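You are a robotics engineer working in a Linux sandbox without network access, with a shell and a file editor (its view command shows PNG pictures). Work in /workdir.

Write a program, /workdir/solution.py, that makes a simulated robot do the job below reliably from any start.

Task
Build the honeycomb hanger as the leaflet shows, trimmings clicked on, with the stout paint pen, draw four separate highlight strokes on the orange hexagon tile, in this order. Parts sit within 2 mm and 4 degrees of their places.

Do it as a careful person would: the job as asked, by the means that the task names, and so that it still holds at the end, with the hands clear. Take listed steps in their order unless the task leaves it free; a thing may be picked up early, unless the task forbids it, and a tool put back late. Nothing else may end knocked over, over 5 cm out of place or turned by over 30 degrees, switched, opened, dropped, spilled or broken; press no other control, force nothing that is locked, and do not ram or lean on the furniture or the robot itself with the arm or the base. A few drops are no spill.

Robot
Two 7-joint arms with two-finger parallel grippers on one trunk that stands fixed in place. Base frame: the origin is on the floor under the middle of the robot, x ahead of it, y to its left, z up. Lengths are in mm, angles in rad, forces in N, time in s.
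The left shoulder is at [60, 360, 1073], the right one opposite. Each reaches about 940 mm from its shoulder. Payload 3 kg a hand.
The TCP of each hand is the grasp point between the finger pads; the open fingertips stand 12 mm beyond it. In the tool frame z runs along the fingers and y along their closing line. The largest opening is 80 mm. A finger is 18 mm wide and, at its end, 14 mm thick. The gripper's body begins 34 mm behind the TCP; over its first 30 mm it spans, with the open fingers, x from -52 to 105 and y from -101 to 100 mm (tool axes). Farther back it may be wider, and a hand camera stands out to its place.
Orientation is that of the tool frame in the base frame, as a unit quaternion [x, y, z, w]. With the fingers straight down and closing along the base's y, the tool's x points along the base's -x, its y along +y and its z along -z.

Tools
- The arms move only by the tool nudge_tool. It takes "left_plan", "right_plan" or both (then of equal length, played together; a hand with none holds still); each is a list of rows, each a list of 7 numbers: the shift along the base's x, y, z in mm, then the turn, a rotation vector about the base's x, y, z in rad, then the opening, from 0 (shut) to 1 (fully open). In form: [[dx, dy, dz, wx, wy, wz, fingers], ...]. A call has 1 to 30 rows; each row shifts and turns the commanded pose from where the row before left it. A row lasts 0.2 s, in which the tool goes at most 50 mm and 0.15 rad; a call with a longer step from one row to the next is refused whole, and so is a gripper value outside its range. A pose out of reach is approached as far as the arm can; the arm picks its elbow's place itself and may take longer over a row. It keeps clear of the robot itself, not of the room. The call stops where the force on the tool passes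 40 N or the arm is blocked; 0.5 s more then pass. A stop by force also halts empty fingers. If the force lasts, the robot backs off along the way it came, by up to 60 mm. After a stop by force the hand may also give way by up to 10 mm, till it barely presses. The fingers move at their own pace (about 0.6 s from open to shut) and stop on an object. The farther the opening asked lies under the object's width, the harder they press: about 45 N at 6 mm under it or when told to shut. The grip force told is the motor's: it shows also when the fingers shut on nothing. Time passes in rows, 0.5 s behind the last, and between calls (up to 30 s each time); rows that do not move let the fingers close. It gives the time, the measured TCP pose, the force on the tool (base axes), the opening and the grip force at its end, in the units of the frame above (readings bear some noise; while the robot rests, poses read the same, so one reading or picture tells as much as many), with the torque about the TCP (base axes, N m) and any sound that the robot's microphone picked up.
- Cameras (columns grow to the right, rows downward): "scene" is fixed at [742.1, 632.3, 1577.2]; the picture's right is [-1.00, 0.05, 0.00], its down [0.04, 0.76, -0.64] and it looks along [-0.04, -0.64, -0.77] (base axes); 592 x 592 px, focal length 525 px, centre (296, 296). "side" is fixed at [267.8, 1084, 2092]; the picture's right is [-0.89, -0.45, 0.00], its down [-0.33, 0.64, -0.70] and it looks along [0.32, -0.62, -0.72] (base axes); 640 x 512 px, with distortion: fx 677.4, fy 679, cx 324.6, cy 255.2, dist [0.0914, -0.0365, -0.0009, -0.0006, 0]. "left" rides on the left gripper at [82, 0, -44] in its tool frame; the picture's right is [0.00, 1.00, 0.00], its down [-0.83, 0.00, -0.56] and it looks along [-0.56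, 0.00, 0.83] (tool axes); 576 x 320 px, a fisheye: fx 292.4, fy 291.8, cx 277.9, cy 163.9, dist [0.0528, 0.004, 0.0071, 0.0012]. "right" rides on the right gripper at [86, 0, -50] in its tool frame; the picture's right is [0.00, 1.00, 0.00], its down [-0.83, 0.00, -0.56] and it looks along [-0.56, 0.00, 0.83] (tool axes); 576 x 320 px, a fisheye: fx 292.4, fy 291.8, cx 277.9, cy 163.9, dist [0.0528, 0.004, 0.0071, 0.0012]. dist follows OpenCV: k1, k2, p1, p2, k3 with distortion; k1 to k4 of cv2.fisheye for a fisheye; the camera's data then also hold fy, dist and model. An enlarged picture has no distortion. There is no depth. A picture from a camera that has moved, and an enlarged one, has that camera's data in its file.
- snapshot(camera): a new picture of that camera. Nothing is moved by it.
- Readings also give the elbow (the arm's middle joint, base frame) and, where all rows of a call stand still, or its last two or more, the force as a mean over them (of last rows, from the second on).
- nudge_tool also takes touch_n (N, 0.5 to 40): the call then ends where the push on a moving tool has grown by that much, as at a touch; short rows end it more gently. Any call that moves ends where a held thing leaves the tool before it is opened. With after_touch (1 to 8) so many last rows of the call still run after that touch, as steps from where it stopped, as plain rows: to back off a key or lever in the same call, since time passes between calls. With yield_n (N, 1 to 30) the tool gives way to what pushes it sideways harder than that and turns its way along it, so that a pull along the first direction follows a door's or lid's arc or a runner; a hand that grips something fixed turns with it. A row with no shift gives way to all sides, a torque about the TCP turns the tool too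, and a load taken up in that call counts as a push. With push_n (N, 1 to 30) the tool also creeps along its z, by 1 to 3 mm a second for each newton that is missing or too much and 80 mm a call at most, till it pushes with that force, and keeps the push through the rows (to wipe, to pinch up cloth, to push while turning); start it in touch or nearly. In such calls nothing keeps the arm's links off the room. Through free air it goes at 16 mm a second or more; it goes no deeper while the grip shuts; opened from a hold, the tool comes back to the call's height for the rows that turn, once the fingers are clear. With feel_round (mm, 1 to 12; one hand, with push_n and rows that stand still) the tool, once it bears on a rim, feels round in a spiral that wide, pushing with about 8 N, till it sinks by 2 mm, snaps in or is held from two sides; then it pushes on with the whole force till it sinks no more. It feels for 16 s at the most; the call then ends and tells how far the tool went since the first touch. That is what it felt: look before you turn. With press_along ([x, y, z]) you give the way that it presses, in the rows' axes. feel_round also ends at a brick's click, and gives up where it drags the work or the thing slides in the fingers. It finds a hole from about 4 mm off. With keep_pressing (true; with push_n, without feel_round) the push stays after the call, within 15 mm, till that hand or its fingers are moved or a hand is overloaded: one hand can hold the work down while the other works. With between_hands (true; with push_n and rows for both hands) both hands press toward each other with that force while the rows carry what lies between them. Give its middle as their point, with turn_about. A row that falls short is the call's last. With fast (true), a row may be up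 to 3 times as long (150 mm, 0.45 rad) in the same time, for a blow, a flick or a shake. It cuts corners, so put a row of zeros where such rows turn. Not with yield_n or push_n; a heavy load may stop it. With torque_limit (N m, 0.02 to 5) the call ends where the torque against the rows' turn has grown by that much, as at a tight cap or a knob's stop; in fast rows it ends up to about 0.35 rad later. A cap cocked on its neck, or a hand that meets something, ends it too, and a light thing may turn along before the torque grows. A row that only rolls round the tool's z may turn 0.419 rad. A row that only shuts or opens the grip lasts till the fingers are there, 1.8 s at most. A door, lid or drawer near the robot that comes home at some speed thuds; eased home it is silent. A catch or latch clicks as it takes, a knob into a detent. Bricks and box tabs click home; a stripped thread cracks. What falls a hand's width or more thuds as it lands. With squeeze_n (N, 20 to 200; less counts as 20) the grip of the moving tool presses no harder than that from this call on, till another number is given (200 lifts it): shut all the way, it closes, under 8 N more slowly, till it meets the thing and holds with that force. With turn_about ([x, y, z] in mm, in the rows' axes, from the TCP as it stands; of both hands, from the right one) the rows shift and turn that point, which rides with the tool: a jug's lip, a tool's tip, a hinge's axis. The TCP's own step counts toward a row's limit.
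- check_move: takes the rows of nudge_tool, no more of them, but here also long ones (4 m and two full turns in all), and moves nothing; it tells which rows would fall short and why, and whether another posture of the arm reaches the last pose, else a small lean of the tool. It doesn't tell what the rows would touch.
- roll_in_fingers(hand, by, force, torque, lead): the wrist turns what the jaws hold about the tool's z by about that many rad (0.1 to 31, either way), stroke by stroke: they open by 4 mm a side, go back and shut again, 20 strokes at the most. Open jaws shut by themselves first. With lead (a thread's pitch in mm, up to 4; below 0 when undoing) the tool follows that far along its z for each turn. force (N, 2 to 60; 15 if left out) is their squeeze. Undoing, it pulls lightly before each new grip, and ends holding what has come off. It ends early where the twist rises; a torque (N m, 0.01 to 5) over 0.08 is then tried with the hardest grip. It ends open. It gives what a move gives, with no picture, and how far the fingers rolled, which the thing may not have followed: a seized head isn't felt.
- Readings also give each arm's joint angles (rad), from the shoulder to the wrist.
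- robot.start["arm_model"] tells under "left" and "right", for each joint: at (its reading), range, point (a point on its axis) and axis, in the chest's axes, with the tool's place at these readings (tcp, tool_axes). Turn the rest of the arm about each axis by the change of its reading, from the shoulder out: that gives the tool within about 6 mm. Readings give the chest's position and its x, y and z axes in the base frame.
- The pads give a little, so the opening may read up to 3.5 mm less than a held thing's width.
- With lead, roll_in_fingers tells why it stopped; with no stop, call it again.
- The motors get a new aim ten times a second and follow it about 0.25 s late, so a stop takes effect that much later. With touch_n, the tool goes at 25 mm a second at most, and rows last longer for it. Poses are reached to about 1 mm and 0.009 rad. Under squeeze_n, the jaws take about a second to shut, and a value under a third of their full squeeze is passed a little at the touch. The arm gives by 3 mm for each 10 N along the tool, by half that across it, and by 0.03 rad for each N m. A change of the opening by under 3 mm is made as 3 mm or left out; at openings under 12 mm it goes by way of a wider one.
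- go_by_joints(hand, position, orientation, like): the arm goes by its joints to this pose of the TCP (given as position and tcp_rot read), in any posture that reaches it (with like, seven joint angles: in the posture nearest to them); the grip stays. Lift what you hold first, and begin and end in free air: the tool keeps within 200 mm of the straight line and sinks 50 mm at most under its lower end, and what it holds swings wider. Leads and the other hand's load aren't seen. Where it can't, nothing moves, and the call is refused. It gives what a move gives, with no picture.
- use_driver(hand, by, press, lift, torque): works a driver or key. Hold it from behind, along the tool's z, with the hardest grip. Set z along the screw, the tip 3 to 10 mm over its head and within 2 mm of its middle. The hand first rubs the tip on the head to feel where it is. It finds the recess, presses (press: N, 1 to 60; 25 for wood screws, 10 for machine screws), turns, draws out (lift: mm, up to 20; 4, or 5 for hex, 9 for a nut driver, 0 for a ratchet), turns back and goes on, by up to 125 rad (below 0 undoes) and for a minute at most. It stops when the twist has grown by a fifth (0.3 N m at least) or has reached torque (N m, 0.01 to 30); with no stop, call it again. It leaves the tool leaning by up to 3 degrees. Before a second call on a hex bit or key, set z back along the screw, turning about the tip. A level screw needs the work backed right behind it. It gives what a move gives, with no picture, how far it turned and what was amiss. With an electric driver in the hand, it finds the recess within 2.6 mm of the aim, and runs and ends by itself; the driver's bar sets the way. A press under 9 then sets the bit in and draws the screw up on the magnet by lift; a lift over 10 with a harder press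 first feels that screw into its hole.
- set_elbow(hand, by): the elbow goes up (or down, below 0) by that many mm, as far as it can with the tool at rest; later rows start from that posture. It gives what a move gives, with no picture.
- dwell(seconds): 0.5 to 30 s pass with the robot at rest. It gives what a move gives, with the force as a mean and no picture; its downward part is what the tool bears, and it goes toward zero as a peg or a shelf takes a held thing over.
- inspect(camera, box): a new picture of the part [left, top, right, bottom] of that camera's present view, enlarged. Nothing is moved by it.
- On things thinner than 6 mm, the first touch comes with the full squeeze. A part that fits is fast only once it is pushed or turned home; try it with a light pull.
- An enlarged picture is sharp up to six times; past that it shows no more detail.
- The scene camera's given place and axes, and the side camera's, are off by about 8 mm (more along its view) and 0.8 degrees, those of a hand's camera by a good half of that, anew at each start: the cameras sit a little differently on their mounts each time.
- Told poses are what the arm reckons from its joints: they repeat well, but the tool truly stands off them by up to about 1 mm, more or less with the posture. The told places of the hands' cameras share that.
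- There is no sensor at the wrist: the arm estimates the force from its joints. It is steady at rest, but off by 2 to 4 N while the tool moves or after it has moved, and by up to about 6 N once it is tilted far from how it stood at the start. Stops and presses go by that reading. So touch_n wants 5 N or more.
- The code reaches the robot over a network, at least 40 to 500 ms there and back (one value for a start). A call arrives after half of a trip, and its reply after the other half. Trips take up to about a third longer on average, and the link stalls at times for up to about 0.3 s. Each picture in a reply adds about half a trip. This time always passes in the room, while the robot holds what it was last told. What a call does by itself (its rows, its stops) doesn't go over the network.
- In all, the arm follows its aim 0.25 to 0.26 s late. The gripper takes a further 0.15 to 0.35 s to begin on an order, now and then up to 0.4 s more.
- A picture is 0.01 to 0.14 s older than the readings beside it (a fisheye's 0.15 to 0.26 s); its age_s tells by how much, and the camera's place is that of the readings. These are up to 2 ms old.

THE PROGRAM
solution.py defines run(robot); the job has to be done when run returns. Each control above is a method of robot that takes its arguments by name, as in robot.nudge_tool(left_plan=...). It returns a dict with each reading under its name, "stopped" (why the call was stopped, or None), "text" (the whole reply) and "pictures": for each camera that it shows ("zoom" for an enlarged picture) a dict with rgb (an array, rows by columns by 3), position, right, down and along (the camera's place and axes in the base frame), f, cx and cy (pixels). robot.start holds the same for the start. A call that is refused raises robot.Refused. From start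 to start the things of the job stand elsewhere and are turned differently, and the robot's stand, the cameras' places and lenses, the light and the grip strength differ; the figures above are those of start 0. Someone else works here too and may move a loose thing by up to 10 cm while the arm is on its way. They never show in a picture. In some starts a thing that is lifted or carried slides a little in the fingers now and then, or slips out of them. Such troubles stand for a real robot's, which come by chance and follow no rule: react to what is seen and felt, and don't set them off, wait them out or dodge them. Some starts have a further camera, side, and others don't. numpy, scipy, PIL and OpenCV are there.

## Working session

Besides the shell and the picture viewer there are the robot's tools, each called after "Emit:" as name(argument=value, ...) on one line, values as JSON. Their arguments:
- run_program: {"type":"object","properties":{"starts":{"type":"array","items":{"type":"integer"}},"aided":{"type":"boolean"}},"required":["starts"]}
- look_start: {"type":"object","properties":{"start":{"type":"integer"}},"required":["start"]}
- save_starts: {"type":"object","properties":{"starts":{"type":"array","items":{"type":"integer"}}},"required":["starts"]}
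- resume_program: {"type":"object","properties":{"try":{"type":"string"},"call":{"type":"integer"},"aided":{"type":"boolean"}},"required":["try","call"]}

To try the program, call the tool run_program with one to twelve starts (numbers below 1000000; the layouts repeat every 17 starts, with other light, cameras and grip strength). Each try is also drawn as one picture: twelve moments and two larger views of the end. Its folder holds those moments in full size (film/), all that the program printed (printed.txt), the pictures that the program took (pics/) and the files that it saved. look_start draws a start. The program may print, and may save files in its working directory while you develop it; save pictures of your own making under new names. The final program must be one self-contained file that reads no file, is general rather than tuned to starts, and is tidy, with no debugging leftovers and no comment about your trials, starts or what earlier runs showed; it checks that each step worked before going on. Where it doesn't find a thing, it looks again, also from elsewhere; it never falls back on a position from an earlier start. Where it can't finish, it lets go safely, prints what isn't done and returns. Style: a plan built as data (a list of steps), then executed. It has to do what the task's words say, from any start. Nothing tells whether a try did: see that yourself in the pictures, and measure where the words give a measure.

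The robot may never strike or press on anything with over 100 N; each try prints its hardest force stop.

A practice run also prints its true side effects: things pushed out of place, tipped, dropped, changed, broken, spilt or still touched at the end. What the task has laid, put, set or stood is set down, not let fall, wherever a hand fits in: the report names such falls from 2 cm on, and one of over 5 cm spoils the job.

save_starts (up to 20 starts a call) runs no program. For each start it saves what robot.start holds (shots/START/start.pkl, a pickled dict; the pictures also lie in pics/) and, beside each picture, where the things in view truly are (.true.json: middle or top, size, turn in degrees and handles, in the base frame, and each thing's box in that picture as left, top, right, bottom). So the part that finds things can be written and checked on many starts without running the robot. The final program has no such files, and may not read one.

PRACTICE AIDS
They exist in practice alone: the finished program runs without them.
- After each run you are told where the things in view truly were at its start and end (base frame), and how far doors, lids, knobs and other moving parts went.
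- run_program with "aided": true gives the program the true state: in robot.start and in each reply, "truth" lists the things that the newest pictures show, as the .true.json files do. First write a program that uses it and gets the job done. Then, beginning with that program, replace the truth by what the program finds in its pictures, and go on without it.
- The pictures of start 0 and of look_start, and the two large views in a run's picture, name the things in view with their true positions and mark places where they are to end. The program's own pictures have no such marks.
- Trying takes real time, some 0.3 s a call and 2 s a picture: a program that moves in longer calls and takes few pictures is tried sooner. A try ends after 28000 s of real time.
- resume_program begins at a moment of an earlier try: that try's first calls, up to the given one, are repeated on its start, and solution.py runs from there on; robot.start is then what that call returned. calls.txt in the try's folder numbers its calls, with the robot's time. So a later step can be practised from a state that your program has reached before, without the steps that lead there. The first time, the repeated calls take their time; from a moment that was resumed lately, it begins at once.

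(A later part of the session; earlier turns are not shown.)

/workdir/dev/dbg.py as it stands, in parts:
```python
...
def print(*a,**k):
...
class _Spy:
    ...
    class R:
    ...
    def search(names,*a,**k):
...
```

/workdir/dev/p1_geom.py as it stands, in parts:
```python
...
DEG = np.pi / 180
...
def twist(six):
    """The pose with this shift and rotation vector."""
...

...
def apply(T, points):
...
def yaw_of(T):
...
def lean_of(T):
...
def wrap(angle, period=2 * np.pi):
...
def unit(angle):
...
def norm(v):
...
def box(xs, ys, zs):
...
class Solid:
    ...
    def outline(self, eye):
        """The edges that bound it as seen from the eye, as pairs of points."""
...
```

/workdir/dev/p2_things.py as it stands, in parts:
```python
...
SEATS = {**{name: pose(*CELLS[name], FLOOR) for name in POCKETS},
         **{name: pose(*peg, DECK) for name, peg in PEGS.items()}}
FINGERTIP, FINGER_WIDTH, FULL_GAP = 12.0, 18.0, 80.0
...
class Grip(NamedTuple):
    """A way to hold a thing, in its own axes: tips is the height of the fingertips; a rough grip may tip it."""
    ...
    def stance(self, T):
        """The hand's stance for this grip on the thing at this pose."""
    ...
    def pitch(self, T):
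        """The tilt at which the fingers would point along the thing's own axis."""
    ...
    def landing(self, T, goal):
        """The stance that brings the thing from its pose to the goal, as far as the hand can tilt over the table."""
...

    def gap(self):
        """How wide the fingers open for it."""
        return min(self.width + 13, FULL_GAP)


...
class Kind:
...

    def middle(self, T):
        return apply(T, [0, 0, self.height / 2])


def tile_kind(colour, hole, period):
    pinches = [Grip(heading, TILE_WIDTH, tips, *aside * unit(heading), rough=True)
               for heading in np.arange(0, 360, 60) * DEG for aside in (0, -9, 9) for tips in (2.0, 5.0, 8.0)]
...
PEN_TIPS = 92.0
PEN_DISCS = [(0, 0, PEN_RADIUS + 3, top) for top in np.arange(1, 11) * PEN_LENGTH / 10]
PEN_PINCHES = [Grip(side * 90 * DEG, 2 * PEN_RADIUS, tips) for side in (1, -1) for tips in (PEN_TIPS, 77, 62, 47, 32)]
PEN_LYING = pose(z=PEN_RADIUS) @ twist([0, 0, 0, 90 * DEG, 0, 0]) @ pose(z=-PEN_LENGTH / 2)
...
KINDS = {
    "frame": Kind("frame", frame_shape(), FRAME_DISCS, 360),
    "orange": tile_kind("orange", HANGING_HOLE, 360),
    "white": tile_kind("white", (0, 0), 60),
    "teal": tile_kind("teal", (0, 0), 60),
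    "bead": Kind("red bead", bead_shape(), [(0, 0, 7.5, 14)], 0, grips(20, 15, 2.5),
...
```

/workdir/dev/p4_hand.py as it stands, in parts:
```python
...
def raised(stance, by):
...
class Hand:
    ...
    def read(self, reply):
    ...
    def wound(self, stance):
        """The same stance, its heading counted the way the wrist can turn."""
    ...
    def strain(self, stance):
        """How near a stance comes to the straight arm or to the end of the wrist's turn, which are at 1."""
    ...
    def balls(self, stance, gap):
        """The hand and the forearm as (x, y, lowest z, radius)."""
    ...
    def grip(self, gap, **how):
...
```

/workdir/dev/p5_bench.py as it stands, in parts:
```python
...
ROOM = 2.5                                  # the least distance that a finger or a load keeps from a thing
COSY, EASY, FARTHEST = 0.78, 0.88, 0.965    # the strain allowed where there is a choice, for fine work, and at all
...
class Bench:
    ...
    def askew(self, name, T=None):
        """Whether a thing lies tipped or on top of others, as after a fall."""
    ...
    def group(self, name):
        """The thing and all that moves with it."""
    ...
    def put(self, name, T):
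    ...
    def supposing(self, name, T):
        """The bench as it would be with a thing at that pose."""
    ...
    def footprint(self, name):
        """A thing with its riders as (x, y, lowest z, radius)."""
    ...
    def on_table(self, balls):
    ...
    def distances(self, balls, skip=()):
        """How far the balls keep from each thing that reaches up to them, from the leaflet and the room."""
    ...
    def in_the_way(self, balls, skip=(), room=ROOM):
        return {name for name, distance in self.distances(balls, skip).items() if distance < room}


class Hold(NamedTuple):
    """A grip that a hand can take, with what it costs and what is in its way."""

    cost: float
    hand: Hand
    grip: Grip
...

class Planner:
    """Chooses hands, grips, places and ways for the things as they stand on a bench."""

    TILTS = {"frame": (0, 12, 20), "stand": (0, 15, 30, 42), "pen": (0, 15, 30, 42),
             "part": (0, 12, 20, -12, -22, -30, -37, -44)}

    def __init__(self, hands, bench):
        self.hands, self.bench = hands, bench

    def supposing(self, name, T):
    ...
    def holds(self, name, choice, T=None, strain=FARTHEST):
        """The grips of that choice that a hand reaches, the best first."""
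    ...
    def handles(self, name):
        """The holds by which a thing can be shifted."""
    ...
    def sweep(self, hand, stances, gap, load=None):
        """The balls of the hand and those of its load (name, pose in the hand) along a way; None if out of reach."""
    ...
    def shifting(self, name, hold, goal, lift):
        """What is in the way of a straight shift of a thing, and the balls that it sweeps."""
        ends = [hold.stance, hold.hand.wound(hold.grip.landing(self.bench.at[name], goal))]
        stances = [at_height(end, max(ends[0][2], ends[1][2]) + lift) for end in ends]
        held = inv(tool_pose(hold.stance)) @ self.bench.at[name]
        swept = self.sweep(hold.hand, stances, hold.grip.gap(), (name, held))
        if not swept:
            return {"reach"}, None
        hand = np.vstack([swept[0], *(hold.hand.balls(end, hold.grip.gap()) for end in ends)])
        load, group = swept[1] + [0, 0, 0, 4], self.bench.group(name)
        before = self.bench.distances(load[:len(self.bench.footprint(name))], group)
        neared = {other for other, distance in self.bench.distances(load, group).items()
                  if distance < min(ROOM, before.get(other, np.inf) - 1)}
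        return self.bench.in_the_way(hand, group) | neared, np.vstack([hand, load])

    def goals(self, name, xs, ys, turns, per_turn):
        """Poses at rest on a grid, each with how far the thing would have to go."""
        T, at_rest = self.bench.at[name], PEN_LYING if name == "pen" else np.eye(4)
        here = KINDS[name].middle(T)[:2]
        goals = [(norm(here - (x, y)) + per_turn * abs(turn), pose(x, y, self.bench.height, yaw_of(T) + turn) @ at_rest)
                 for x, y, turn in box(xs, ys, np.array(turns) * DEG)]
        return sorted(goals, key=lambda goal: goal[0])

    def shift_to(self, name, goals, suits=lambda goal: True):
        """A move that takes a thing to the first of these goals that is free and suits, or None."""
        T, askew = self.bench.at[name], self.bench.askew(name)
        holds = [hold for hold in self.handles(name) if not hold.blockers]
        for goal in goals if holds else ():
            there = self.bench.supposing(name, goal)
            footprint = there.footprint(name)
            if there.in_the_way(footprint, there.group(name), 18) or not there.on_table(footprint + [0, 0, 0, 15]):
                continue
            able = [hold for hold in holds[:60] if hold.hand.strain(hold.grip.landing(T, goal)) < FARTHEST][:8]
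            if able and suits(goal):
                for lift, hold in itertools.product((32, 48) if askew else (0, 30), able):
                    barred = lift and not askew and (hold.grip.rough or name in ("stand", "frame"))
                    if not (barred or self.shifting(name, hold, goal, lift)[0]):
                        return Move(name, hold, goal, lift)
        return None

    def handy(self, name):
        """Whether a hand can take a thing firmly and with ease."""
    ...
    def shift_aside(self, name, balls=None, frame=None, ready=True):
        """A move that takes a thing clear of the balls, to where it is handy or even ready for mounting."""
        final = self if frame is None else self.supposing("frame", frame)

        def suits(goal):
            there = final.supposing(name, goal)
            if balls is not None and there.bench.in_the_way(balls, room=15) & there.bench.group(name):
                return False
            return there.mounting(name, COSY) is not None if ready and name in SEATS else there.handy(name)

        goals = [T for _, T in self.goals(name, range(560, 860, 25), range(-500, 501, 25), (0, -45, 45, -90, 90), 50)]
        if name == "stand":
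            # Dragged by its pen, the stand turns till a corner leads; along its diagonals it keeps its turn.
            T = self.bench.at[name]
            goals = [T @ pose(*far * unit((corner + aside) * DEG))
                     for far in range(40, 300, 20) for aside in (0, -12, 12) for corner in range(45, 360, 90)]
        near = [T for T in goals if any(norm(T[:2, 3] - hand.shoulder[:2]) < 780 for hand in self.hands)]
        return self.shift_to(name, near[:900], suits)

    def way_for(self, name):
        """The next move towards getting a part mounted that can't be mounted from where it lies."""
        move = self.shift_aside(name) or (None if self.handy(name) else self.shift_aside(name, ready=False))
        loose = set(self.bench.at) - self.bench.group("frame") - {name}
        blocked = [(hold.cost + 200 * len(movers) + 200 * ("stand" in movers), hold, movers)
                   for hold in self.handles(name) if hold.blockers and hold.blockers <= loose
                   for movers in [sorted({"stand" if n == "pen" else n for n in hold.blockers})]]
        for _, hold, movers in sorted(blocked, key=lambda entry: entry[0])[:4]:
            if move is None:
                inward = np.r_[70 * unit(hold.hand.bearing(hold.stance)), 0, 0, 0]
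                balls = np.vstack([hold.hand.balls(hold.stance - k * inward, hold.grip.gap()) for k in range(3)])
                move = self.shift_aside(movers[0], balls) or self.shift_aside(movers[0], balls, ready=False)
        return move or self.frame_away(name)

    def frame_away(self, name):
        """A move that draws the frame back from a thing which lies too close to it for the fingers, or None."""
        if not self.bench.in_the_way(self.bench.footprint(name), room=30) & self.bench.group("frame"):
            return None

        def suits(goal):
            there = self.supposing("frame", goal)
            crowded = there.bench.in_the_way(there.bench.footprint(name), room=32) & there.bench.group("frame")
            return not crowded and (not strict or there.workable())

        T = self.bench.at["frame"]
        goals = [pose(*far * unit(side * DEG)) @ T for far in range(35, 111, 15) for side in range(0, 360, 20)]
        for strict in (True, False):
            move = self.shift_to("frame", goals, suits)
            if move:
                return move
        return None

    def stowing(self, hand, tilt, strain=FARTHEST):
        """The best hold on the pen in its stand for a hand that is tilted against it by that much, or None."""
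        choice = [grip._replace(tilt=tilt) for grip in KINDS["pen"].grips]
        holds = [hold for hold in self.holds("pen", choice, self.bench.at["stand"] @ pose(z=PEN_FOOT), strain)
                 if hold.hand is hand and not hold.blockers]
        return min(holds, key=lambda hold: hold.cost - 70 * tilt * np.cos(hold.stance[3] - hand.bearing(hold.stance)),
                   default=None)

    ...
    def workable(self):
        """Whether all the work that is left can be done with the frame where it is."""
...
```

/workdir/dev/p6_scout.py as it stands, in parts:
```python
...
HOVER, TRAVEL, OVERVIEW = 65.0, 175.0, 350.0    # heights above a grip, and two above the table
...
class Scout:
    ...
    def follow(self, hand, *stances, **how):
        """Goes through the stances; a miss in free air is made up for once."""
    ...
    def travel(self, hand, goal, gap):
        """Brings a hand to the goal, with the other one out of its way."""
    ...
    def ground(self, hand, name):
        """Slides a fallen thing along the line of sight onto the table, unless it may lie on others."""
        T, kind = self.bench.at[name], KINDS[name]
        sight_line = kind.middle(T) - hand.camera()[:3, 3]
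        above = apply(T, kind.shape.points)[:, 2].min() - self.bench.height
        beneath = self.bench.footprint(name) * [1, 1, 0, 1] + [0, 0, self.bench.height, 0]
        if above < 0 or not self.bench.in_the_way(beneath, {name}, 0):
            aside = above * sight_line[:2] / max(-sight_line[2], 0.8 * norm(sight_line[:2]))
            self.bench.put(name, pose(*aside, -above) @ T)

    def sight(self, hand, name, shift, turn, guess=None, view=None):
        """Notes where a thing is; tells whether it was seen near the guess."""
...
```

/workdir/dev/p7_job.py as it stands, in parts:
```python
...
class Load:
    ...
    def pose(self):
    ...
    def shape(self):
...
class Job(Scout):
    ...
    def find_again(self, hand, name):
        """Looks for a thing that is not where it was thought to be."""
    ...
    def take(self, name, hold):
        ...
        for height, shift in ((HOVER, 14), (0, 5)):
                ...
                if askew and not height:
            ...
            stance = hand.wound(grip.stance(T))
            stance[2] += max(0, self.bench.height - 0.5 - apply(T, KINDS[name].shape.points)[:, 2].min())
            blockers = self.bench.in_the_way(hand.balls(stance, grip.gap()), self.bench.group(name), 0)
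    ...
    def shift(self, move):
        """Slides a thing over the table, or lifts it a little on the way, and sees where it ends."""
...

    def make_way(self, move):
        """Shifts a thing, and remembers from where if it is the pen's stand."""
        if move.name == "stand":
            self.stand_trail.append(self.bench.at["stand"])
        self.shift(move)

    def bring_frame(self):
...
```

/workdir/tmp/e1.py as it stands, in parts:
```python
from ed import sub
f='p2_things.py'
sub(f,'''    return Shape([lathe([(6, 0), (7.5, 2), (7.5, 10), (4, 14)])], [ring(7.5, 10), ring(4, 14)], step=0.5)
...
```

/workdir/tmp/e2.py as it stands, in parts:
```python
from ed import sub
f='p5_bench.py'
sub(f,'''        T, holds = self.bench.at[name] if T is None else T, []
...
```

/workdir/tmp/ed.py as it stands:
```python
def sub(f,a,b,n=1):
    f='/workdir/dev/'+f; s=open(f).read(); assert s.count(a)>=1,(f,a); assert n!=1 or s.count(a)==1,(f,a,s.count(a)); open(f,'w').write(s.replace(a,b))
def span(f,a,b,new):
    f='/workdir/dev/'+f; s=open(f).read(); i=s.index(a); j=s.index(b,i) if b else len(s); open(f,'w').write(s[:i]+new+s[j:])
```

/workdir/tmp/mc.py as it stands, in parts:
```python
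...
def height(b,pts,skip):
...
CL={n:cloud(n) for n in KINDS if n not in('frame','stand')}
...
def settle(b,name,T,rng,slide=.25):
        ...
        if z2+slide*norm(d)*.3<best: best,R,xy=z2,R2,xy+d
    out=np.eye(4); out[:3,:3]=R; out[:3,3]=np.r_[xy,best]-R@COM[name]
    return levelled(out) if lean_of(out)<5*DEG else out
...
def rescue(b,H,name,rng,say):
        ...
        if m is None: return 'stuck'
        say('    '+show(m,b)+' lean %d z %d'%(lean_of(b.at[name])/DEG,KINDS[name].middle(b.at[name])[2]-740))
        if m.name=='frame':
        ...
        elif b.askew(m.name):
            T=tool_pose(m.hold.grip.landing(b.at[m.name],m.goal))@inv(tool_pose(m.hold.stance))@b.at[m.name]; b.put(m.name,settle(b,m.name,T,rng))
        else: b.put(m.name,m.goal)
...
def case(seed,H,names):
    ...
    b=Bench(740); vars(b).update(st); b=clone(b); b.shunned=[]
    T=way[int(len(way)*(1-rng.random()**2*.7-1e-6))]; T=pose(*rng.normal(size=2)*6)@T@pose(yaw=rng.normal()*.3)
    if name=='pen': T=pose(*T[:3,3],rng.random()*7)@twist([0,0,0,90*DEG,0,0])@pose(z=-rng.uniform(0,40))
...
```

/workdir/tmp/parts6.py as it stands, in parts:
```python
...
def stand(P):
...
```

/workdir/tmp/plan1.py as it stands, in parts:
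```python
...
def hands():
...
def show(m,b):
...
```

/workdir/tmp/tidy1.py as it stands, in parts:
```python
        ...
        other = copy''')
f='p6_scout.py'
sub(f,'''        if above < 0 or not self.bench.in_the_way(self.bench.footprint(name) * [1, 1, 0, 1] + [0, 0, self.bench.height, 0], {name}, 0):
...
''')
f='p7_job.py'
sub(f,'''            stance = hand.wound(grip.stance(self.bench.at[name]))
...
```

```bash
cd /workdir/tmp; export OMP_NUM_THREADS=1 OPENBLAS_NUM_THREADS=1; cat > e3.py <<'EOF'
from ed import sub
f='p2_things.py'
sub(f,'''    def gap(self):
''','''    def rights(self, T, goal):
        """Whether that landing leaves the thing nearly in the goal's attitude, or tips it as far as a hand can."""
        tipped = self.landing(T, goal)[4] - self.tilt
        return abs(wrap(self.pitch(goal) - self.pitch(T) - tipped)) < 28 * DEG or abs(tipped) > 60 * DEG

    def gap(self):
''')
f='p5_bench.py'
sub(f,'''    def goals(self, name, xs, ys, turns, per_turn):
        """Poses at rest on a grid, each with how far the thing would have to go."""
        T, at_rest = self.bench.at[name], PEN_LYING if name == "pen" else np.eye(4)
        here = KINDS[name].middle(T)[:2]
        goals = [(norm(here - (x, y)) + per_turn * abs(turn), pose(x, y, self.bench.height, yaw_of(T) + turn) @ at_rest)
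                 for x, y, turn in box(xs, ys, np.array(turns) * DEG)]
        return sorted(goals, key=lambda goal: goal[0])
''','''    def goals(self, name, xs, ys, turns, per_turn, tipped=False):
        """Poses on a grid, at rest or tipped as the thing is, each with how far it would have to go."""
        T, kind = self.bench.at[name], KINDS[name]
        here = kind.middle(T)[:2]
        attitude = pose(yaw=yaw_of(T)) @ (PEN_LYING if name == "pen" else np.eye(4))
        if tipped:
            attitude = pose(*-here, -kind.lowest(T)) @ T
        goals = [(norm(here - (x, y)) + per_turn * abs(turn), pose(x, y, self.bench.height, turn) @ attitude)
                 for x, y, turn in box(xs, ys, np.array(turns) * DEG)]
        return sorted(goals, key=lambda goal: goal[0])

    def places(self, name, tipped=False):
        """The poses to which a thing may be shifted, the nearest first."""
        T = self.bench.at[name]
        if name == "stand":
            # Dragged by its pen, the stand turns till a corner leads; along its diagonals it keeps its turn.
            goals = [T @ pose(*far * unit((corner + aside) * DEG))
                     for far in range(40, 300, 20) for aside in (0, -12, 12) for corner in range(45, 360, 90)]
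        else:
            grid = range(560, 860, 25), range(-500, 501, 25), (0, -45, 45, -90, 90)
            goals = [goal for _, goal in self.goals(name, *grid, 50, tipped)]
        return [goal for goal in goals if any(norm(goal[:2, 3] - hand.shoulder[:2]) < 780 for hand in self.hands)][:900]
''')
sub(f,'''
        goals = [T for _, T in self.goals(name, range(560, 860, 25), range(-500, 501, 25), (0, -45, 45, -90, 90), 50)]
        if name == "stand":
            # Dragged by its pen, the stand turns till a corner leads; along its diagonals it keeps its turn.
            T = self.bench.at[name]
            goals = [T @ pose(*far * unit((corner + aside) * DEG))
                     for far in range(40, 300, 20) for aside in (0, -12, 12) for corner in range(45, 360, 90)]
        near = [T for T in goals if any(norm(T[:2, 3] - hand.shoulder[:2]) < 780 for hand in self.hands)]
        return self.shift_to(name, near[:900], suits)
''','''
        return self.shift_to(name, self.places(name), suits)

    def shift_tipped(self, name):
        """A move that takes a tipped part, as it lies, to where a hand can stand it up."""

        def suits(goal):
            upright = pose(*KINDS[name].middle(goal)[:2], self.bench.height, yaw_of(goal))
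            return any(not hold.blockers and hold.grip.rights(goal, upright)
                       and max(map(hold.hand.strain, (hold.stance, hold.grip.landing(goal, upright)))) < EASY
                       for hold in self.supposing(name, goal).handles(name))

        return self.shift_to(name, self.places(name, tipped=True), suits)
''')
sub(f,'''            able = [hold for hold in holds[:60] if hold.hand.strain(hold.grip.landing(T, goal)) < FARTHEST][:8]
''','''            able = [hold for hold in holds[:60] if hold.hand.strain(hold.grip.landing(T, goal)) < FARTHEST
                    and (not askew or hold.grip.rights(T, goal))][:8]
''')
sub(f,'''        loose = set(self.bench.at) - self.bench.group("frame") - {name}
''','''        if move is None and name in SEATS and self.bench.askew(name):
            move = self.shift_tipped(name)
        loose = set(self.bench.at) - self.bench.group("frame") - {name}
''')
sub('p2_things.py','''    def middle(self, T):
        return apply(T, [0, 0, self.height / 2])
''','''    def middle(self, T):
        return apply(T, [0, 0, self.height / 2])

    def lowest(self, T):
        return apply(T, self.shape.points)[:, 2].min()
''')
sub('p6_scout.py','apply(T, kind.shape.points)[:, 2].min() - self','kind.lowest(T) - self')
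sub('p7_job.py','apply(T, KINDS[name].shape.points)[:, 2].min()','KINDS[name].lowest(T)')
s=open('mc.py').read()
s=s.replace("    out=np.eye(4); out[:3,:3]=R;","    if name=='pen': R=(pose(yaw=np.arctan2(R[0,2],-R[1,2]))@twist([0,0,0,np.arccos(R[2,2]),0,0]))[:3,:3]\n    out=np.eye(4); out[:3,:3]=R;")
s=s.replace("b.put(m.name,settle(b,m.name,T,rng))","say('         lands at %d'%(lean_of(T)/DEG)); b.put(m.name,settle(b,m.name,T,rng))")
open('mc.py','w').write(s)
EOF
python3 e3.py; sed -i 's/log\[:7\]/log[:10]/' mc1.py; python3 mc1.py 16 48 59 105 147 158
```

```text
== 16 sunflower {'frame': (665, 20), 'bow': (914, -231), 'bee': (641, 337), 'pen': (748, -247), 'stand': (748, -247), 'sunflower': (699, -42)} fyaw -59
    sunflower[r h172 t20 ROUGH lift32] (699,-41)->(660,-100) turn 0 lean 139 z 29
         lands at 76
1
== 48 bead {'frame': (710, 60), 'sunflower': (697, 207), 'bow': (654, -127), 'bee': (682, 296), 'pen': (781, -257), 'stand': (780, -257), 'bead': (754, 108)} fyaw -97
    frame[r h83 t0 lift0] (710,60)->(663,42) turn 0 lean 90 z 7
    bead[l h1 t0 ROUGH lift32] (753,108)->(755,119) turn 45 lean 89 z 7
         lands at 89
    bead[l h-133 t20 ROUGH lift32] (755,119)->(785,175) turn 0 lean 90 z 7
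         lands at 26
3
== 59 sunflower {'frame': (650, 20), 'bow': (722, -121), 'bee': (804, 261), 'pen': (764, -249), 'stand': (763, -250), 'sunflower': (611, -186)} fyaw -157
    sunflower[r h56 t20 ROUGH lift32] (611,-185)->(610,-175) turn 0 lean 180 z 7
         lands at 116
    sunflower[r h107 t-44 lift32] (607,-169)->(610,-175) turn 0 lean 139 z 9
         lands at 75
2
== 105 bee {'frame': (725, 120), 'bow': (618, -49), 'pen': (697, -262), 'stand': (696, -262), 'bee': (771, 310)} fyaw -2
    bee[l h-45 t20 ROUGH lift32] (770,309)->(760,300) turn 0 lean 180 z 7
         lands at 116
    bee[l h-104 t20 ROUGH lift32] (766,296)->(760,300) turn 0 lean 179 z 7
         lands at 115
    bee[l h92 t20 ROUGH lift32] (756,296)->(760,300) turn 0 lean 89 z 8
         lands at 25
3
== 147 pen {'frame': (680, -20), 'stand': (690, -202), 'pen': (700, -90)} fyaw -126

stuck
 handles [(('bow', 'frame'), 10), ((), 2), (('frame',), 2)]
 frame handles [((), 33), (('bow',), 24), (('sunflower',), 10), (('pen',), 8), (('bow', 'pen'), 4)]
== 158 pen {'frame': (710, 40), 'stand': (831, -305), 'pen': (796, -63)} fyaw 106

stuck
 handles []
 frame handles [((), 32), (('bow',), 29), (('sunflower',), 6), (('bead', 'bow', 'sunflower'), 2), (('bow', 'sunflower'), 2)]
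```

```bash
cd /workdir/tmp; export OMP_NUM_THREADS=1 OPENBLAS_NUM_THREADS=1; cat > mc2.py <<'EOF'
from mc import *
H=hands()
for seed in (107,115,147):
    s,name,b,rng=case(seed,H,list(CL)); P=Planner(H,b); T=b.at['frame']; print('==',seed,name,'near edge',-b.outline[np.argmin(b.outline[:,0])][2]*-1)
    holds=[h for h in P.handles('frame') if not h.blockers]; why=collections.Counter()
    for goal in [pose(*far * unit(side * DEG)) @ T for far in range(35, 111, 15) for side in range(0, 360, 20)]:
        there=b.supposing('frame',goal); fp=there.footprint('frame')
        w=there.in_the_way(fp,there.group('frame'),18)
        if w: why['crowd '+str(sorted(w))]+=1; continue
        if not there.on_table(fp+[0,0,0,15]): why['edge']+=1; continue
        if there.in_the_way(there.footprint(name),room=32)&there.group('frame'): why['still near']+=1; continue
        why['shift '+str(P.shifting('frame',holds[0],goal,0)[0])]+=1
    print(why)
    for h in P.handles(name):
        if not h.blockers: print(h.hand.side,h.grip,h.stance.round(1),h.grip.pitch(b.at[name])/DEG,h.hand.strain(h.stance))
EOF
python3 mc2.py
```

```text
== 107 bee near edge 596.3789101530909
Counter({"crowd ['bee']": 47, "crowd ['bow']": 36, 'edge': 15, "crowd ['leaflet']": 6, "crowd ['bee', 'bow']": 3, 'still near': 1})
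== 115 bee near edge 558.3766550810224
Counter({"crowd ['bee']": 68, 'edge': 39, 'still near': 1})
== 147 pen near edge 599.7997456856575
Counter({"crowd ['pen']": 72, "crowd ['pen', 'stand']": 20, 'edge': 13, 'still near': 1, "shift {'pen'}": 1, "crowd ['stand']": 1})
right Grip(heading=-1.5707963267948966, width=15.8, tips=92.0, x=0.0, y=0.0, tilt=0.0, rough=False) [ 7.825e+02 -4.040e+01  7.580e+02  5.000e-01  0.000e+00] -96.71084649117532 0.9577851429549213
right Grip(heading=1.5707963267948966, width=15.8, tips=92.0, x=0.0, y=0.0, tilt=0.0, rough=False) [782.5 -40.4 758.    3.7   0. ] 96.71084649117532 0.9577851429549213
```

```bash
cd /workdir/tmp; export OMP_NUM_THREADS=1 OPENBLAS_NUM_THREADS=1; cat > e4.py <<'EOF'
from ed import sub
f='p5_bench.py'
sub(f,'''        T, askew = self.bench.at[name], self.bench.askew(name)
        holds = [hold for hold in self.handles(name) if not hold.blockers]
''','''        T, askew = self.bench.at[name], self.bench.askew(name)
        holds = [hold for hold in self.handles(name) if not hold.blockers]
        margin = [0, 0, 0, -20 if name == "frame" else 15]
''')
sub(f,'there.on_table(footprint + [0, 0, 0, 15])','there.on_table(footprint + margin)')
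sub(f,'''        if not self.bench.in_the_way(self.bench.footprint(name), room=30) & self.bench.group("frame"):
            return None

        def suits(goal):
            there = self.supposing("frame", goal)
            crowded = there.bench.in_the_way(there.bench.footprint(name), room=32) & there.bench.group("frame")
            return not crowded and (not strict or there.workable())

        T = self.bench.at["frame"]
        goals = [pose(*far * unit(side * DEG)) @ T for far in range(35, 111, 15) for side in range(0, 360, 20)]
        for strict in (True, False):
            move = self.shift_to("frame", goals, suits)
            if move:
                return move
        return None
''','''        T, group = self.bench.at["frame"], self.bench.group("frame")

        def hemmed_in(planner):
            return sum(bool(hold.blockers & group) for hold in planner.handles(name))

        def frees(goal):
            return hemmed_in(self.supposing("frame", goal)) < before / 2

        before, steps = hemmed_in(self), np.arange(-90, 91, 15)
        goals = [goal for _, goal in self.goals("frame", T[0, 3] + steps, T[1, 3] + steps, (0, -15, 15, -30, 30), 150)]
        return before and (self.shift_to("frame", goals, lambda F: self.supposing("frame", F).workable() and frees(F))
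                           or self.shift_to("frame", goals, frees)) or None
''')
EOF
python3 e4.py; python3 mc1.py 107 115; python3 - <<'EOF'
from mc import *
H=hands(); s,name,b,rng=case(147,H,list(CL)); P=Planner(H,b); T=b.at['pen']; holds=[h for h in P.handles('pen') if not h.blockers]; why=collections.Counter()
for goal in P.places('pen'):
    there=b.supposing(name,goal); fp=there.footprint(name)
    if there.in_the_way(fp,{'pen'},18) or not there.on_table(fp+[0,0,0,15]): why['crowd']+=1; continue
    able=[h for h in holds if h.hand.strain(h.grip.landing(T,goal))<FARTHEST and h.grip.rights(T,goal)]
    if not able: why['unable']+=1; continue
    if not P.supposing(name,goal).handy(name): why['unhandy']+=1; continue
    why[str([P.shifting(name,h,goal,32)[0] for h in able])]+=1
print(why)
EOF
```

```text
== 107 bee {'frame': (680, 20), 'bow': (699, -123), 'pen': (816, -307), 'stand': (816, -308), 'bee': (691, 131)} fyaw -82
    frame[l h-81 t0 lift0] (680,20)->(650,5) turn 0 lean 89 z 8
    bee[l h6 t20 ROUGH lift32] (690,130)->(660,150) turn 0 lean 89 z 8
         lands at 25
2
== 115 bee {'frame': (665, 0), 'bow': (900, -76), 'pen': (792, -377), 'stand': (791, -378), 'bee': (746, -1)} fyaw 123
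    frame[r h63 t0 lift0] (665,0)->(635,0) turn 0 lean 89 z 8
    bee[l h-142 t-22 ROUGH lift32] (746,-1)->(740,129) turn 0 lean 89 z 8
         lands at 89
    bee[l h-142 t-44 ROUGH lift32] (740,129)->(735,125) turn 0 lean 89 z 8
         lands at 25
3
Counter({'crowd': 744, 'unable': 98, 'unhandy': 58})
```

```bash
cd /workdir/tmp; export OMP_NUM_THREADS=1 OPENBLAS_NUM_THREADS=1; cat > e5.py <<'EOF'
from ed import sub,span
f='p5_bench.py'
sub(f,' for hand in self.hands)][:900]',' for hand in self.hands)]')
span(f,'    def frame_away','    def stowing','''    def frame_away(self, name):
        """A move that draws the frame back from a thing which lies too close to it for the fingers, or None."""

        def hindered(F):
            holds = self.supposing("frame", F).handles(name)
            return sum(not hold.blockers.isdisjoint(self.bench.group("frame")) for hold in holds)

        T, steps = self.bench.at["frame"], np.arange(-90, 91, 15)
        before = hindered(T)
        if not before or KINDS[name].lowest(self.bench.at[name]) > self.bench.height + 4:
            return None
        goals = [F for _, F in self.goals("frame", T[0, 3] + steps, T[1, 3] + steps, (0, -15, 15, -30, 30), 150)]
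        return (self.shift_to("frame", goals, lambda F: self.supposing("frame", F).workable() and hindered(F) < before / 2)
                or self.shift_to("frame", goals, lambda F: hindered(F) < before / 2))

''')
EOF
python3 e5.py; sed -i 's/(1-rng.random()\*\*2\*.7-1e-6)/(1-rng.random()**1.5*.97-1e-6)/' mc.py; (timeout 1500 python3 mc.py 1000 200 bead bee sunflower bow pen > m0.txt 2>&1 & timeout 1500 python3 mc.py 2000 200 > m1.txt 2>&1; wait); cat m0.txt m1.txt | cut -c1-430
```

```text
1003 L 5 bead [701.  -6. 758.] in frame [-15.   2.  18.] lean 0 -> stuck 0 1s
1065 L 15 pen [710. -19. 765.] in frame [-39.  30.  25.] lean 105 -> stuck 0 2s
1069 L 9 pen [ 667. -167.  782.] in frame [161. -95.  42.] lean 125 -> stuck 0 0s
1074 L 8 pen [660. -55. 766.] in frame [ 33. -23.  26.] lean 84 -> stuck 0 0s
1132 L 14 bead [690.  96. 758.] in frame [-5.  4. 18.] lean 89 -> stuck 0 0s
1136 L 8 pen [671.   4. 768.] in frame [-25.  -7.  28.] lean 90 -> stuck 0 0s
1141 L 12 bead [633. -77. 747.] in frame [-45. -48.   7.] lean 180 -> 6 11 41s
1151 L 11 bow [671. -10. 758.] in frame [-10.  29.  18.] lean 0 -> stuck 0 1s
1166 L 0 pen [732. -84. 753.] in frame [21. 80. 13.] lean 89 -> stuck 0 0s
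1179 L 7 bee [797.  56. 749.] in frame [ -8. -88.   9.] lean 89 -> stuck 0 0s
1183 L 2 bead [716.  66. 758.] in frame [-7.  6. 18.] lean 89 -> stuck 0 0s
1192 L 1 pen [ 762. -279.  748.] in frame [308.  39.   8.] lean 89 -> stuck 0 8s
1195 L 13 pen [723.   3. 760.] in frame [-61.  44.  20.] lean 101 -> stuck 0 2s
1196 L 10 bead [660.  -2. 758.] in frame [ 1.  5. 18.] lean 90 -> stuck 0 0s
[(('bead', 'ok'), 37), (('bead', 'stuck'), 4), (('bee', 'ok'), 35), (('bee', 'stuck'), 1), (('bow', 'ok'), 34), (('bow', 'stuck'), 1), (('pen', 'ok'), 43), (('pen', 'stuck'), 7), (('sunflower', 'ok'), 38)]
2001 L 0 bead [687. -16. 758.] in frame [-8.  4. 18.] lean 90 -> stuck 0 0s
2025 L 7 pen [816. -57. 748.] in frame [-123.  -75.    8.] lean 90 -> stuck 0 0s
2065 L 2 bow [740.  42. 758.] in frame [14. 32. 18.] lean 0 -> stuck 0 1s
2114 L 4 bow [726. 145. 758.] in frame [ 0. 25. 18.] lean 0 -> stuck 0 1s
2121 L 4 bead [749. 130. 758.] in frame [23. 11. 18.] lean 0 -> stuck 0 1s
2172 L 3 bead [703. -43. 764.] in frame [-35. -26.  24.] lean 98 -> stuck 0 0s
[(('bead', 'ok'), 30), (('bead', 'stuck'), 3), (('bee', 'ok'), 19), (('bow', 'ok'), 28), (('bow', 'stuck'), 2), (('orange', 'ok'), 19), (('pen', 'ok'), 26), (('pen', 'stuck'), 1), (('sunflower', 'ok'), 20), (('teal', 'ok'), 27), (('white', 'ok'), 25)]
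```

```bash
cd /workdir/tmp; export OMP_NUM_THREADS=1 OPENBLAS_NUM_THREADS=1; python3 mc1.py 1065 1069 1074 1136 1166 1192 1195 1179 1151 bead bee sunflower bow pen | grep -v "frame handles" | grep -v '^$' | grep -v ^stuck | cut -c1-260;  python3 mc1.py 2025 2172 2065 2114 | grep -v "frame handles" | grep -v '^$' | grep -v ^stuck | cut -c1-260
```

```text
== 1065 pen {'frame': (665, 0), 'stand': (775, -300), 'pen': (673, 29)} fyaw -165
 handles [(('bow', 'teal'), 8), (('bow',), 7), (('bee', 'frame'), 7), (('bee', 'bow', 'frame'), 5), (('bee', 'bow', 'teal'), 5)]
== 1069 pen {'frame': (665, 20), 'stand': (687, -121), 'pen': (669, -116)} fyaw -59
 handles []
== 1074 pen {'frame': (680, -20), 'stand': (771, -359), 'pen': (619, -103)} fyaw -85
 handles [(('sunflower', 'white'), 14), (('sunflower',), 14), (('bead', 'bow', 'frame'), 12), (('orange', 'sunflower', 'white'), 10), (('bead',), 6)]
== 1136 pen {'frame': (680, -20), 'stand': (771, -359), 'pen': (627, -40)} fyaw -85
 handles [(('bead', 'frame'), 23), (('bee', 'bow', 'frame'), 21), (('bow',), 10), (('bee', 'bow'), 9), (('bead',), 3)]
== 1166 pen {'frame': (680, -20), 'stand': (690, -202), 'pen': (671, -96)} fyaw -126
 handles [(('bow', 'frame'), 15), (('frame',), 8)]
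== 1192 pen {'frame': (680, 20), 'stand': (816, -308), 'pen': (741, -220)} fyaw -82
 handles [(('stand',), 45)]
== 1195 pen {'frame': (650, 20), 'stand': (763, -250), 'pen': (664, 17)} fyaw -157
 handles [(('bee', 'bow', 'teal'), 9), (('teal',), 2)]
== 1179 bee {'frame': (710, 40), 'bow': (670, -278), 'pen': (832, -304), 'stand': (831, -305), 'bee': (800, 64)} fyaw 106
 handles []
== 1151 bow {'frame': (680, -40), 'pen': (859, -332), 'stand': (859, -333), 'bow': (671, -10)} fyaw -2
 handles [(('bead', 'frame', 'orange'), 86), (('bee', 'teal'), 74), (('bee', 'frame', 'teal'), 44), (('white',), 31), (('bead', 'orange'), 28)]
== 2025 pen {'frame': (710, 40), 'stand': (831, -305), 'pen': (784, -4)} fyaw 106
 handles []
== 2172 bead {'frame': (725, -80), 'sunflower': (658, -259), 'bow': (837, -270), 'bee': (644, -138), 'pen': (822, -380), 'stand': (821, -380), 'bead': (697, -39)} fyaw -96
 handles [(('orange', 'teal'), 53), (('frame', 'orange', 'teal'), 16)]
== 2065 bow {'frame': (710, 60), 'pen': (781, -257), 'stand': (780, -257), 'bow': (740, 42)} fyaw -97
 handles [(('bead', 'frame', 'orange'), 43), (('sunflower', 'white'), 42), (('teal',), 28), (('frame', 'sunflower', 'white'), 16), (('bead', 'orange'), 12)]
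== 2114 bow {'frame': (725, 120), 'pen': (697, -262), 'stand': (696, -262), 'bow': (726, 145)} fyaw -2
 handles [(('bead', 'frame', 'orange'), 58), (('sunflower', 'white'), 23), (('frame', 'sunflower', 'white'), 18), (('bead', 'orange'), 18), (('bead', 'bee', 'frame', 'orange'), 18)]
```

```bash
cd /workdir/tmp; export OMP_NUM_THREADS=1 OPENBLAS_NUM_THREADS=1; cat > e6.py <<'EOF'
from ed import sub,span
f='p2_things.py'
sub(f,'for tips in (PEN_TIPS, 77, 62, 47, 32)]','for tips in PEN_TIPS + np.arange(-7, 3) * 10]')
f='p5_bench.py'
sub(f,'''class Planner:
''','''class Push(NamedTuple):
    """A thing is to be pushed by the shut fingertips as they go from one stance to the other."""

    name: str
    hand: Hand
    start: np.ndarray
    end: np.ndarray


class Planner:
''')
sub(f,'''        return {name for name, distance in self.distances(balls, skip).items() if distance < room}
''','''        return {name for name, distance in self.distances(balls, skip).items() if distance < room}

    def neared(self, name, balls):
        """What a thing would come too close to on a way, given as its footprints from the first one on."""
        before = self.distances(balls[:len(self.footprint(name))], self.group(name))
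        return {other for other, distance in self.distances(balls, self.group(name)).items()
                if distance < min(ROOM, before.get(other, np.inf) - 1)}
''')
span(f,'        load, group = swept[1] + [0, 0, 0, 4]','    def goals','''        load = swept[1] + [0, 0, 0, 4]
        blockers = self.bench.in_the_way(hand, self.bench.group(name)) | self.bench.neared(name, load)
        return blockers, np.vstack([hand, load])

''')
sub(f,'return move or self.frame_away(name)','return move or self.frame_away(name) or self.pushing(name)')
sub(f,'''    def stowing(''','''    def pushing(self, name):
        """The shortest push that gives the fingers more room round a thing, or None."""
        T = self.bench.at[name]
        before = sum(not hold.blockers for hold in self.handles(name))
        for far, side in itertools.product(range(15, 91, 15), np.arange(0, 360, 15) * DEG):
            goals = [pose(*gone * unit(side)) @ T for gone in range(0, far + 1, 5)]
            lane = np.vstack([self.bench.supposing(name, goal).footprint(name) for goal in goals]) + [0, 0, 4, -2]
            if self.bench.neared(name, lane) or not self.bench.on_table(lane):
                continue
            push = self.push_along(name, side, far)
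            if push and sum(not hold.blockers for hold in self.supposing(name, goals[-1]).handles(name)) > before + 2:
                return push
        return None

    def push_along(self, name, side, far):
        """A push on the middle of a thing towards that side, as low as the fingertips get; or None."""
        T, kind, way = self.bench.at[name], KINDS[name], unit(side)
        middle, discs = kind.middle(T)[:2], kind.discs(T)
        met = discs[abs((discs[:, :2] - middle) @ unit(side + 90 * DEG)) < discs[:, 3] + FINGER_WIDTH / 2]
        behind = middle + way * (np.min((met[:, :2] - middle) @ way - met[:, 3]) - 18)
        if any(norm(behind - failed[:2]) < 6 for failed in self.bench.shunned):
            return None
        heights = np.arange(max(met[:, 2].min(), self.bench.height) + 3, met[:, 4].max() - 3, 1.5)
        for z, tilt, heading, hand in itertools.product(heights, (0, 20), (0, 180, 90, 270), self.hands):
            start = hand.wound(Grip(heading * DEG, 0, 0, tilt=tilt * DEG).stance(pose(*behind, z, side)))
            end = hand.wound(start + np.r_[(far + 7) * way, 0, 0, 0])
            swept = self.sweep(hand, [start, end], 0)
            if swept and not (self.bench.in_the_way(swept[0], {name}) or self.bench.in_the_way(hand.balls(start, 0))):
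                return Push(name, hand, start, end)
        return None

    def stowing(''')
f='p7_job.py'
sub(f,'''    def make_way(self, move):
        """Shifts a thing, and remembers from where if it is the pen's stand."""
        if move.name == "stand":
            self.stand_trail.append(self.bench.at["stand"])
        self.shift(move)
''','''    def push(self, name, hand, start, end):
        """Pushes a thing along with the shut fingertips, and sees where it ends."""
        expected = KINDS[name].middle(self.bench.at[name])
        self.travel(hand, raised(start, HOVER), FULL_GAP)
        if not self.sight(hand, name, 14, 0.25):
            return self.find_again(hand, name)
        if norm(KINDS[name].middle(self.bench.at[name]) - expected) > 4:
            return
        self.bench.shunned.append(start)
        self.fallen.add(name)
        self.follow(hand, raised(start, 25), gap=0, rest=5)
        if hand.move(start, step=3, touch_n=8):
            hand.move(end, step=3, touch_n=10)
        self.follow(hand, raised(hand.stance, HOVER), step=15, rest=3)
        self.sight(hand, "frame", 14, 0.15)
        self.search({name})

    def make_way(self, move):
        """Pushes or shifts a thing, and remembers from where if it is the pen's stand."""
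        if isinstance(move, Push):
            return self.push(*move)
        if move.name == "stand":
            self.stand_trail.append(self.bench.at["stand"])
        self.shift(move)
''')
s=open('mc.py').read()
s=s.replace("""        say('    '+show(m,b)+' lean""","""        if isinstance(m,Push):
            d=(m.end-m.start)[:2]; u=d/norm(d); say('    PUSH %s %s h%d t%d by %s'%(m.hand.side,m.start[:3].round(),m.start[3]/DEG,m.start[4]/DEG,d.round())); b.shunned.append(m.start)
            T=b.at[name]
            for _ in range(int(norm(d)-7)//2):
                q=apply(pose(*2*u)@T,CL[name]); up=np.max(height(b,q,name)-q[:,2])
                if up>3: break
                T=pose(*2*u,max(up,-1))@T
            b.put(name,settle(b,name,T,rng)); continue
        say('    '+show(m,b)+' lean""")
open('mc.py','w').write(s)
EOF
python3 e6.py; (python3 mc1.py 1003 1065 1069 1074 1132 1136 1166 1183 1192 1195 1196 1179 1151 bead bee sunflower bow pen > m0.txt 2>&1 &  python3 mc1.py 2001 2025 2121 2172 2065 2114 33 139 151 >m1.txt 2>&1; wait); cat m0.txt m1.txt | grep -v "frame handles" | grep -v '^$' | grep -v "lands at" | cut -c1-130
```

```text
== 1003 bead {'frame': (695, -20), 'sunflower': (642, -170), 'bow': (685, -225), 'bee': (631, 44), 'pen': (866, -356), 'stand': (8
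    PUSH left [695.  18. 774.] h-75 t0 by [  6. -21.]
    bead[r h148 t-22 ROUGH lift32] (704,-19)->(760,-100) turn 0 lean 0 z 18
2
== 1065 pen {'frame': (665, 0), 'stand': (775, -300), 'pen': (673, 29)} fyaw -165
    pen[r h-52 t-37 lift32] (673,28)->(621,-100) turn 0 lean 105 z 24
1
== 1069 pen {'frame': (665, 20), 'stand': (687, -121), 'pen': (669, -116)} fyaw -59
    pen[r h-93 t-44 lift32] (669,-116)->(613,-112) turn 0 lean 125 z 42
1
== 1074 pen {'frame': (680, -20), 'stand': (771, -359), 'pen': (619, -103)} fyaw -85
    PUSH left [724.   9. 791.] h-45 t20 by [-16. -16.]
    pen[r h49 t-12 lift32] (612,-108)->(597,-179) turn -45 lean 81 z 23
2
== 1132 bead {'frame': (695, 100), 'sunflower': (731, -23), 'bow': (666, -231), 'bee': (666, 236), 'pen': (681, -350), 'stand': (6
    PUSH left [713.  73. 776.] h-135 t20 by [-16.  16.]
    bead[l h176 t-44 ROUGH lift32] (687,105)->(635,200) turn 0 lean 89 z 18
2
== 1136 pen {'frame': (680, -20), 'stand': (771, -359), 'pen': (627, -40)} fyaw -85
    pen[r h45 t-22 lift32] (627,-40)->(597,-175) turn -45 lean 90 z 27
1
== 1166 pen {'frame': (680, -20), 'stand': (690, -202), 'pen': (671, -96)} fyaw -126
    pen[r h10 t0 lift32] (670,-95)->(773,-163) turn -90 lean 89 z 13
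1
== 1183 bead {'frame': (710, 60), 'sunflower': (697, 207), 'bow': (654, -127), 'bee': (682, 296), 'pen': (781, -257), 'stand': (78
    PUSH left [693.  89. 773.] h44 t0 by [ 16. -16.]
    bead[l h-10 t12 ROUGH lift32] (719,57)->(628,-23) turn 0 lean 90 z 18
    bead[r h169 t20 ROUGH lift32] (628,-23)->(635,-25) turn 0 lean 90 z 7
3
== 1192 pen {'frame': (680, 20), 'stand': (816, -308), 'pen': (741, -220)} fyaw -82
    PUSH right [ 785. -368.  756.] h194 t0 by [-10.  36.]
    PUSH right [ 789. -231.  757.] h-30 t20 by [-26. -45.]
    pen[r h-70 t-37 lift32] (718,-258)->(689,-266) turn 0 lean 89 z 7
    pen[r h-69 t-44 lift32] (688,-266)->(688,-291) turn 0 lean 89 z 7
4
== 1195 pen {'frame': (650, 20), 'stand': (763, -250), 'pen': (664, 17)} fyaw -157
stuck
 handles [(('bee', 'bow', 'teal'), 9), (('bee', 'bow'), 7), (('teal',), 6)]
== 1196 bead {'frame': (665, 0), 'sunflower': (792, -305), 'bow': (900, -76), 'bee': (677, 165), 'pen': (792, -377), 'stand': (791
    PUSH left [669.  29. 776.] h-14 t20 by [ -6. -21.]
    bead[l h15 t-22 ROUGH lift32] (663,-13)->(641,-98) turn 0 lean 90 z 18
    bead[r h-164 t-44 ROUGH lift32] (641,-98)->(635,-100) turn 0 lean 90 z 7
3
== 1179 bee {'frame': (710, 40), 'bow': (670, -278), 'pen': (832, -304), 'stand': (831, -305), 'bee': (800, 64)} fyaw 106
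    PUSH left [797.  21. 766.] h-90 t20 by [ 0. 37.]
    bee[l h-109 t-12 ROUGH lift32] (799,93)->(787,207) turn 0 lean 89 z 8
    bee[l h-109 t-44 ROUGH lift32] (787,207)->(785,200) turn 0 lean 89 z 8
3
== 1151 bow {'frame': (680, -40), 'pen': (859, -332), 'stand': (859, -333), 'bow': (671, -10)} fyaw -2
stuck
 handles [(('bead', 'frame', 'orange'), 86), (('bee', 'teal'), 74), (('bee', 'frame', 'teal'), 44), (('white',), 31), (('bead', 'o
== 2001 bead {'frame': (680, -20), 'sunflower': (808, -161), 'bow': (922, -311), 'bee': (736, 346), 'pen': (820, -327), 'stand': (
    PUSH left [671.  12. 776.] h29 t20 by [ 11. -19.]
    bead[r h-50 t20 ROUGH lift32] (698,-33)->(685,-125) turn 0 lean 90 z 18
2
== 2025 pen {'frame': (710, 40), 'stand': (831, -305), 'pen': (784, -4)} fyaw 106
stuck
 handles []
== 2121 bead {'frame': (725, 120), 'sunflower': (862, -81), 'bow': (618, -49), 'bee': (805, 359), 'pen': (697, -262), 'stand': (69
    PUSH left [736. 108. 776.] h-30 t20 by [11. 19.]
    bead[l h-30 t-12 ROUGH lift32] (755,141)->(785,200) turn 0 lean 0 z 18
2
== 2172 bead {'frame': (725, -80), 'sunflower': (658, -259), 'bow': (837, -270), 'bee': (644, -138), 'pen': (822, -380), 'stand': 
    PUSH left [726. -66. 773.] h-135 t0 by [-26.  26.]
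    frame[r h83 t0 lift0] (725,-80)->(755,-125) turn 0 lean 90 z 7
    bead[r h-26 t-12 ROUGH lift32] (677,-20)->(628,-21) turn 0 lean 90 z 7
    bead[r h-26 t-44 ROUGH lift32] (628,-21)->(635,-25) turn 0 lean 90 z 7
4
== 2065 bow {'frame': (710, 60), 'pen': (781, -257), 'stand': (780, -257), 'bow': (740, 42)} fyaw -97
stuck
 handles [(('bead', 'frame', 'orange'), 43), (('sunflower', 'white'), 42), (('teal',), 28), (('frame', 'sunflower', 'white'), 16),
== 2114 bow {'frame': (725, 120), 'pen': (697, -262), 'stand': (696, -262), 'bow': (726, 145)} fyaw -2
stuck
 handles [(('bead', 'frame', 'orange'), 58), (('sunflower', 'white'), 23), (('frame', 'sunflower', 'white'), 18), (('bead', 'orang
== 33 bead {'frame': (695, 100), 'sunflower': (731, -23), 'bow': (666, -231), 'bee': (666, 236), 'pen': (681, -350), 'stand': (680
    bead[l h-54 t0 ROUGH lift32] (659,75)->(610,50) turn 0 lean 0 z 18
1
== 139 bead {'frame': (710, 40), 'sunflower': (596, -50), 'bow': (670, -278), 'bee': (712, 222), 'pen': (832, -304), 'stand': (831
    PUSH left [702.  43. 773.] h-209 t0 by [-19.  11.]
    frame[l h-134 t0 lift0] (710,40)->(740,25) turn 0 lean 90 z 7
    bead[l h29 t-22 ROUGH lift32] (647,67)->(628,96) turn 0 lean 90 z 7
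    bead[l h-150 t20 ROUGH lift32] (628,96)->(635,100) turn 0 lean 90 z 7
4
== 151 bead {'frame': (665, -20), 'sunflower': (607, -159), 'bow': (671, 147), 'bee': (610, 237), 'pen': (828, -373), 'stand': (82
0
```

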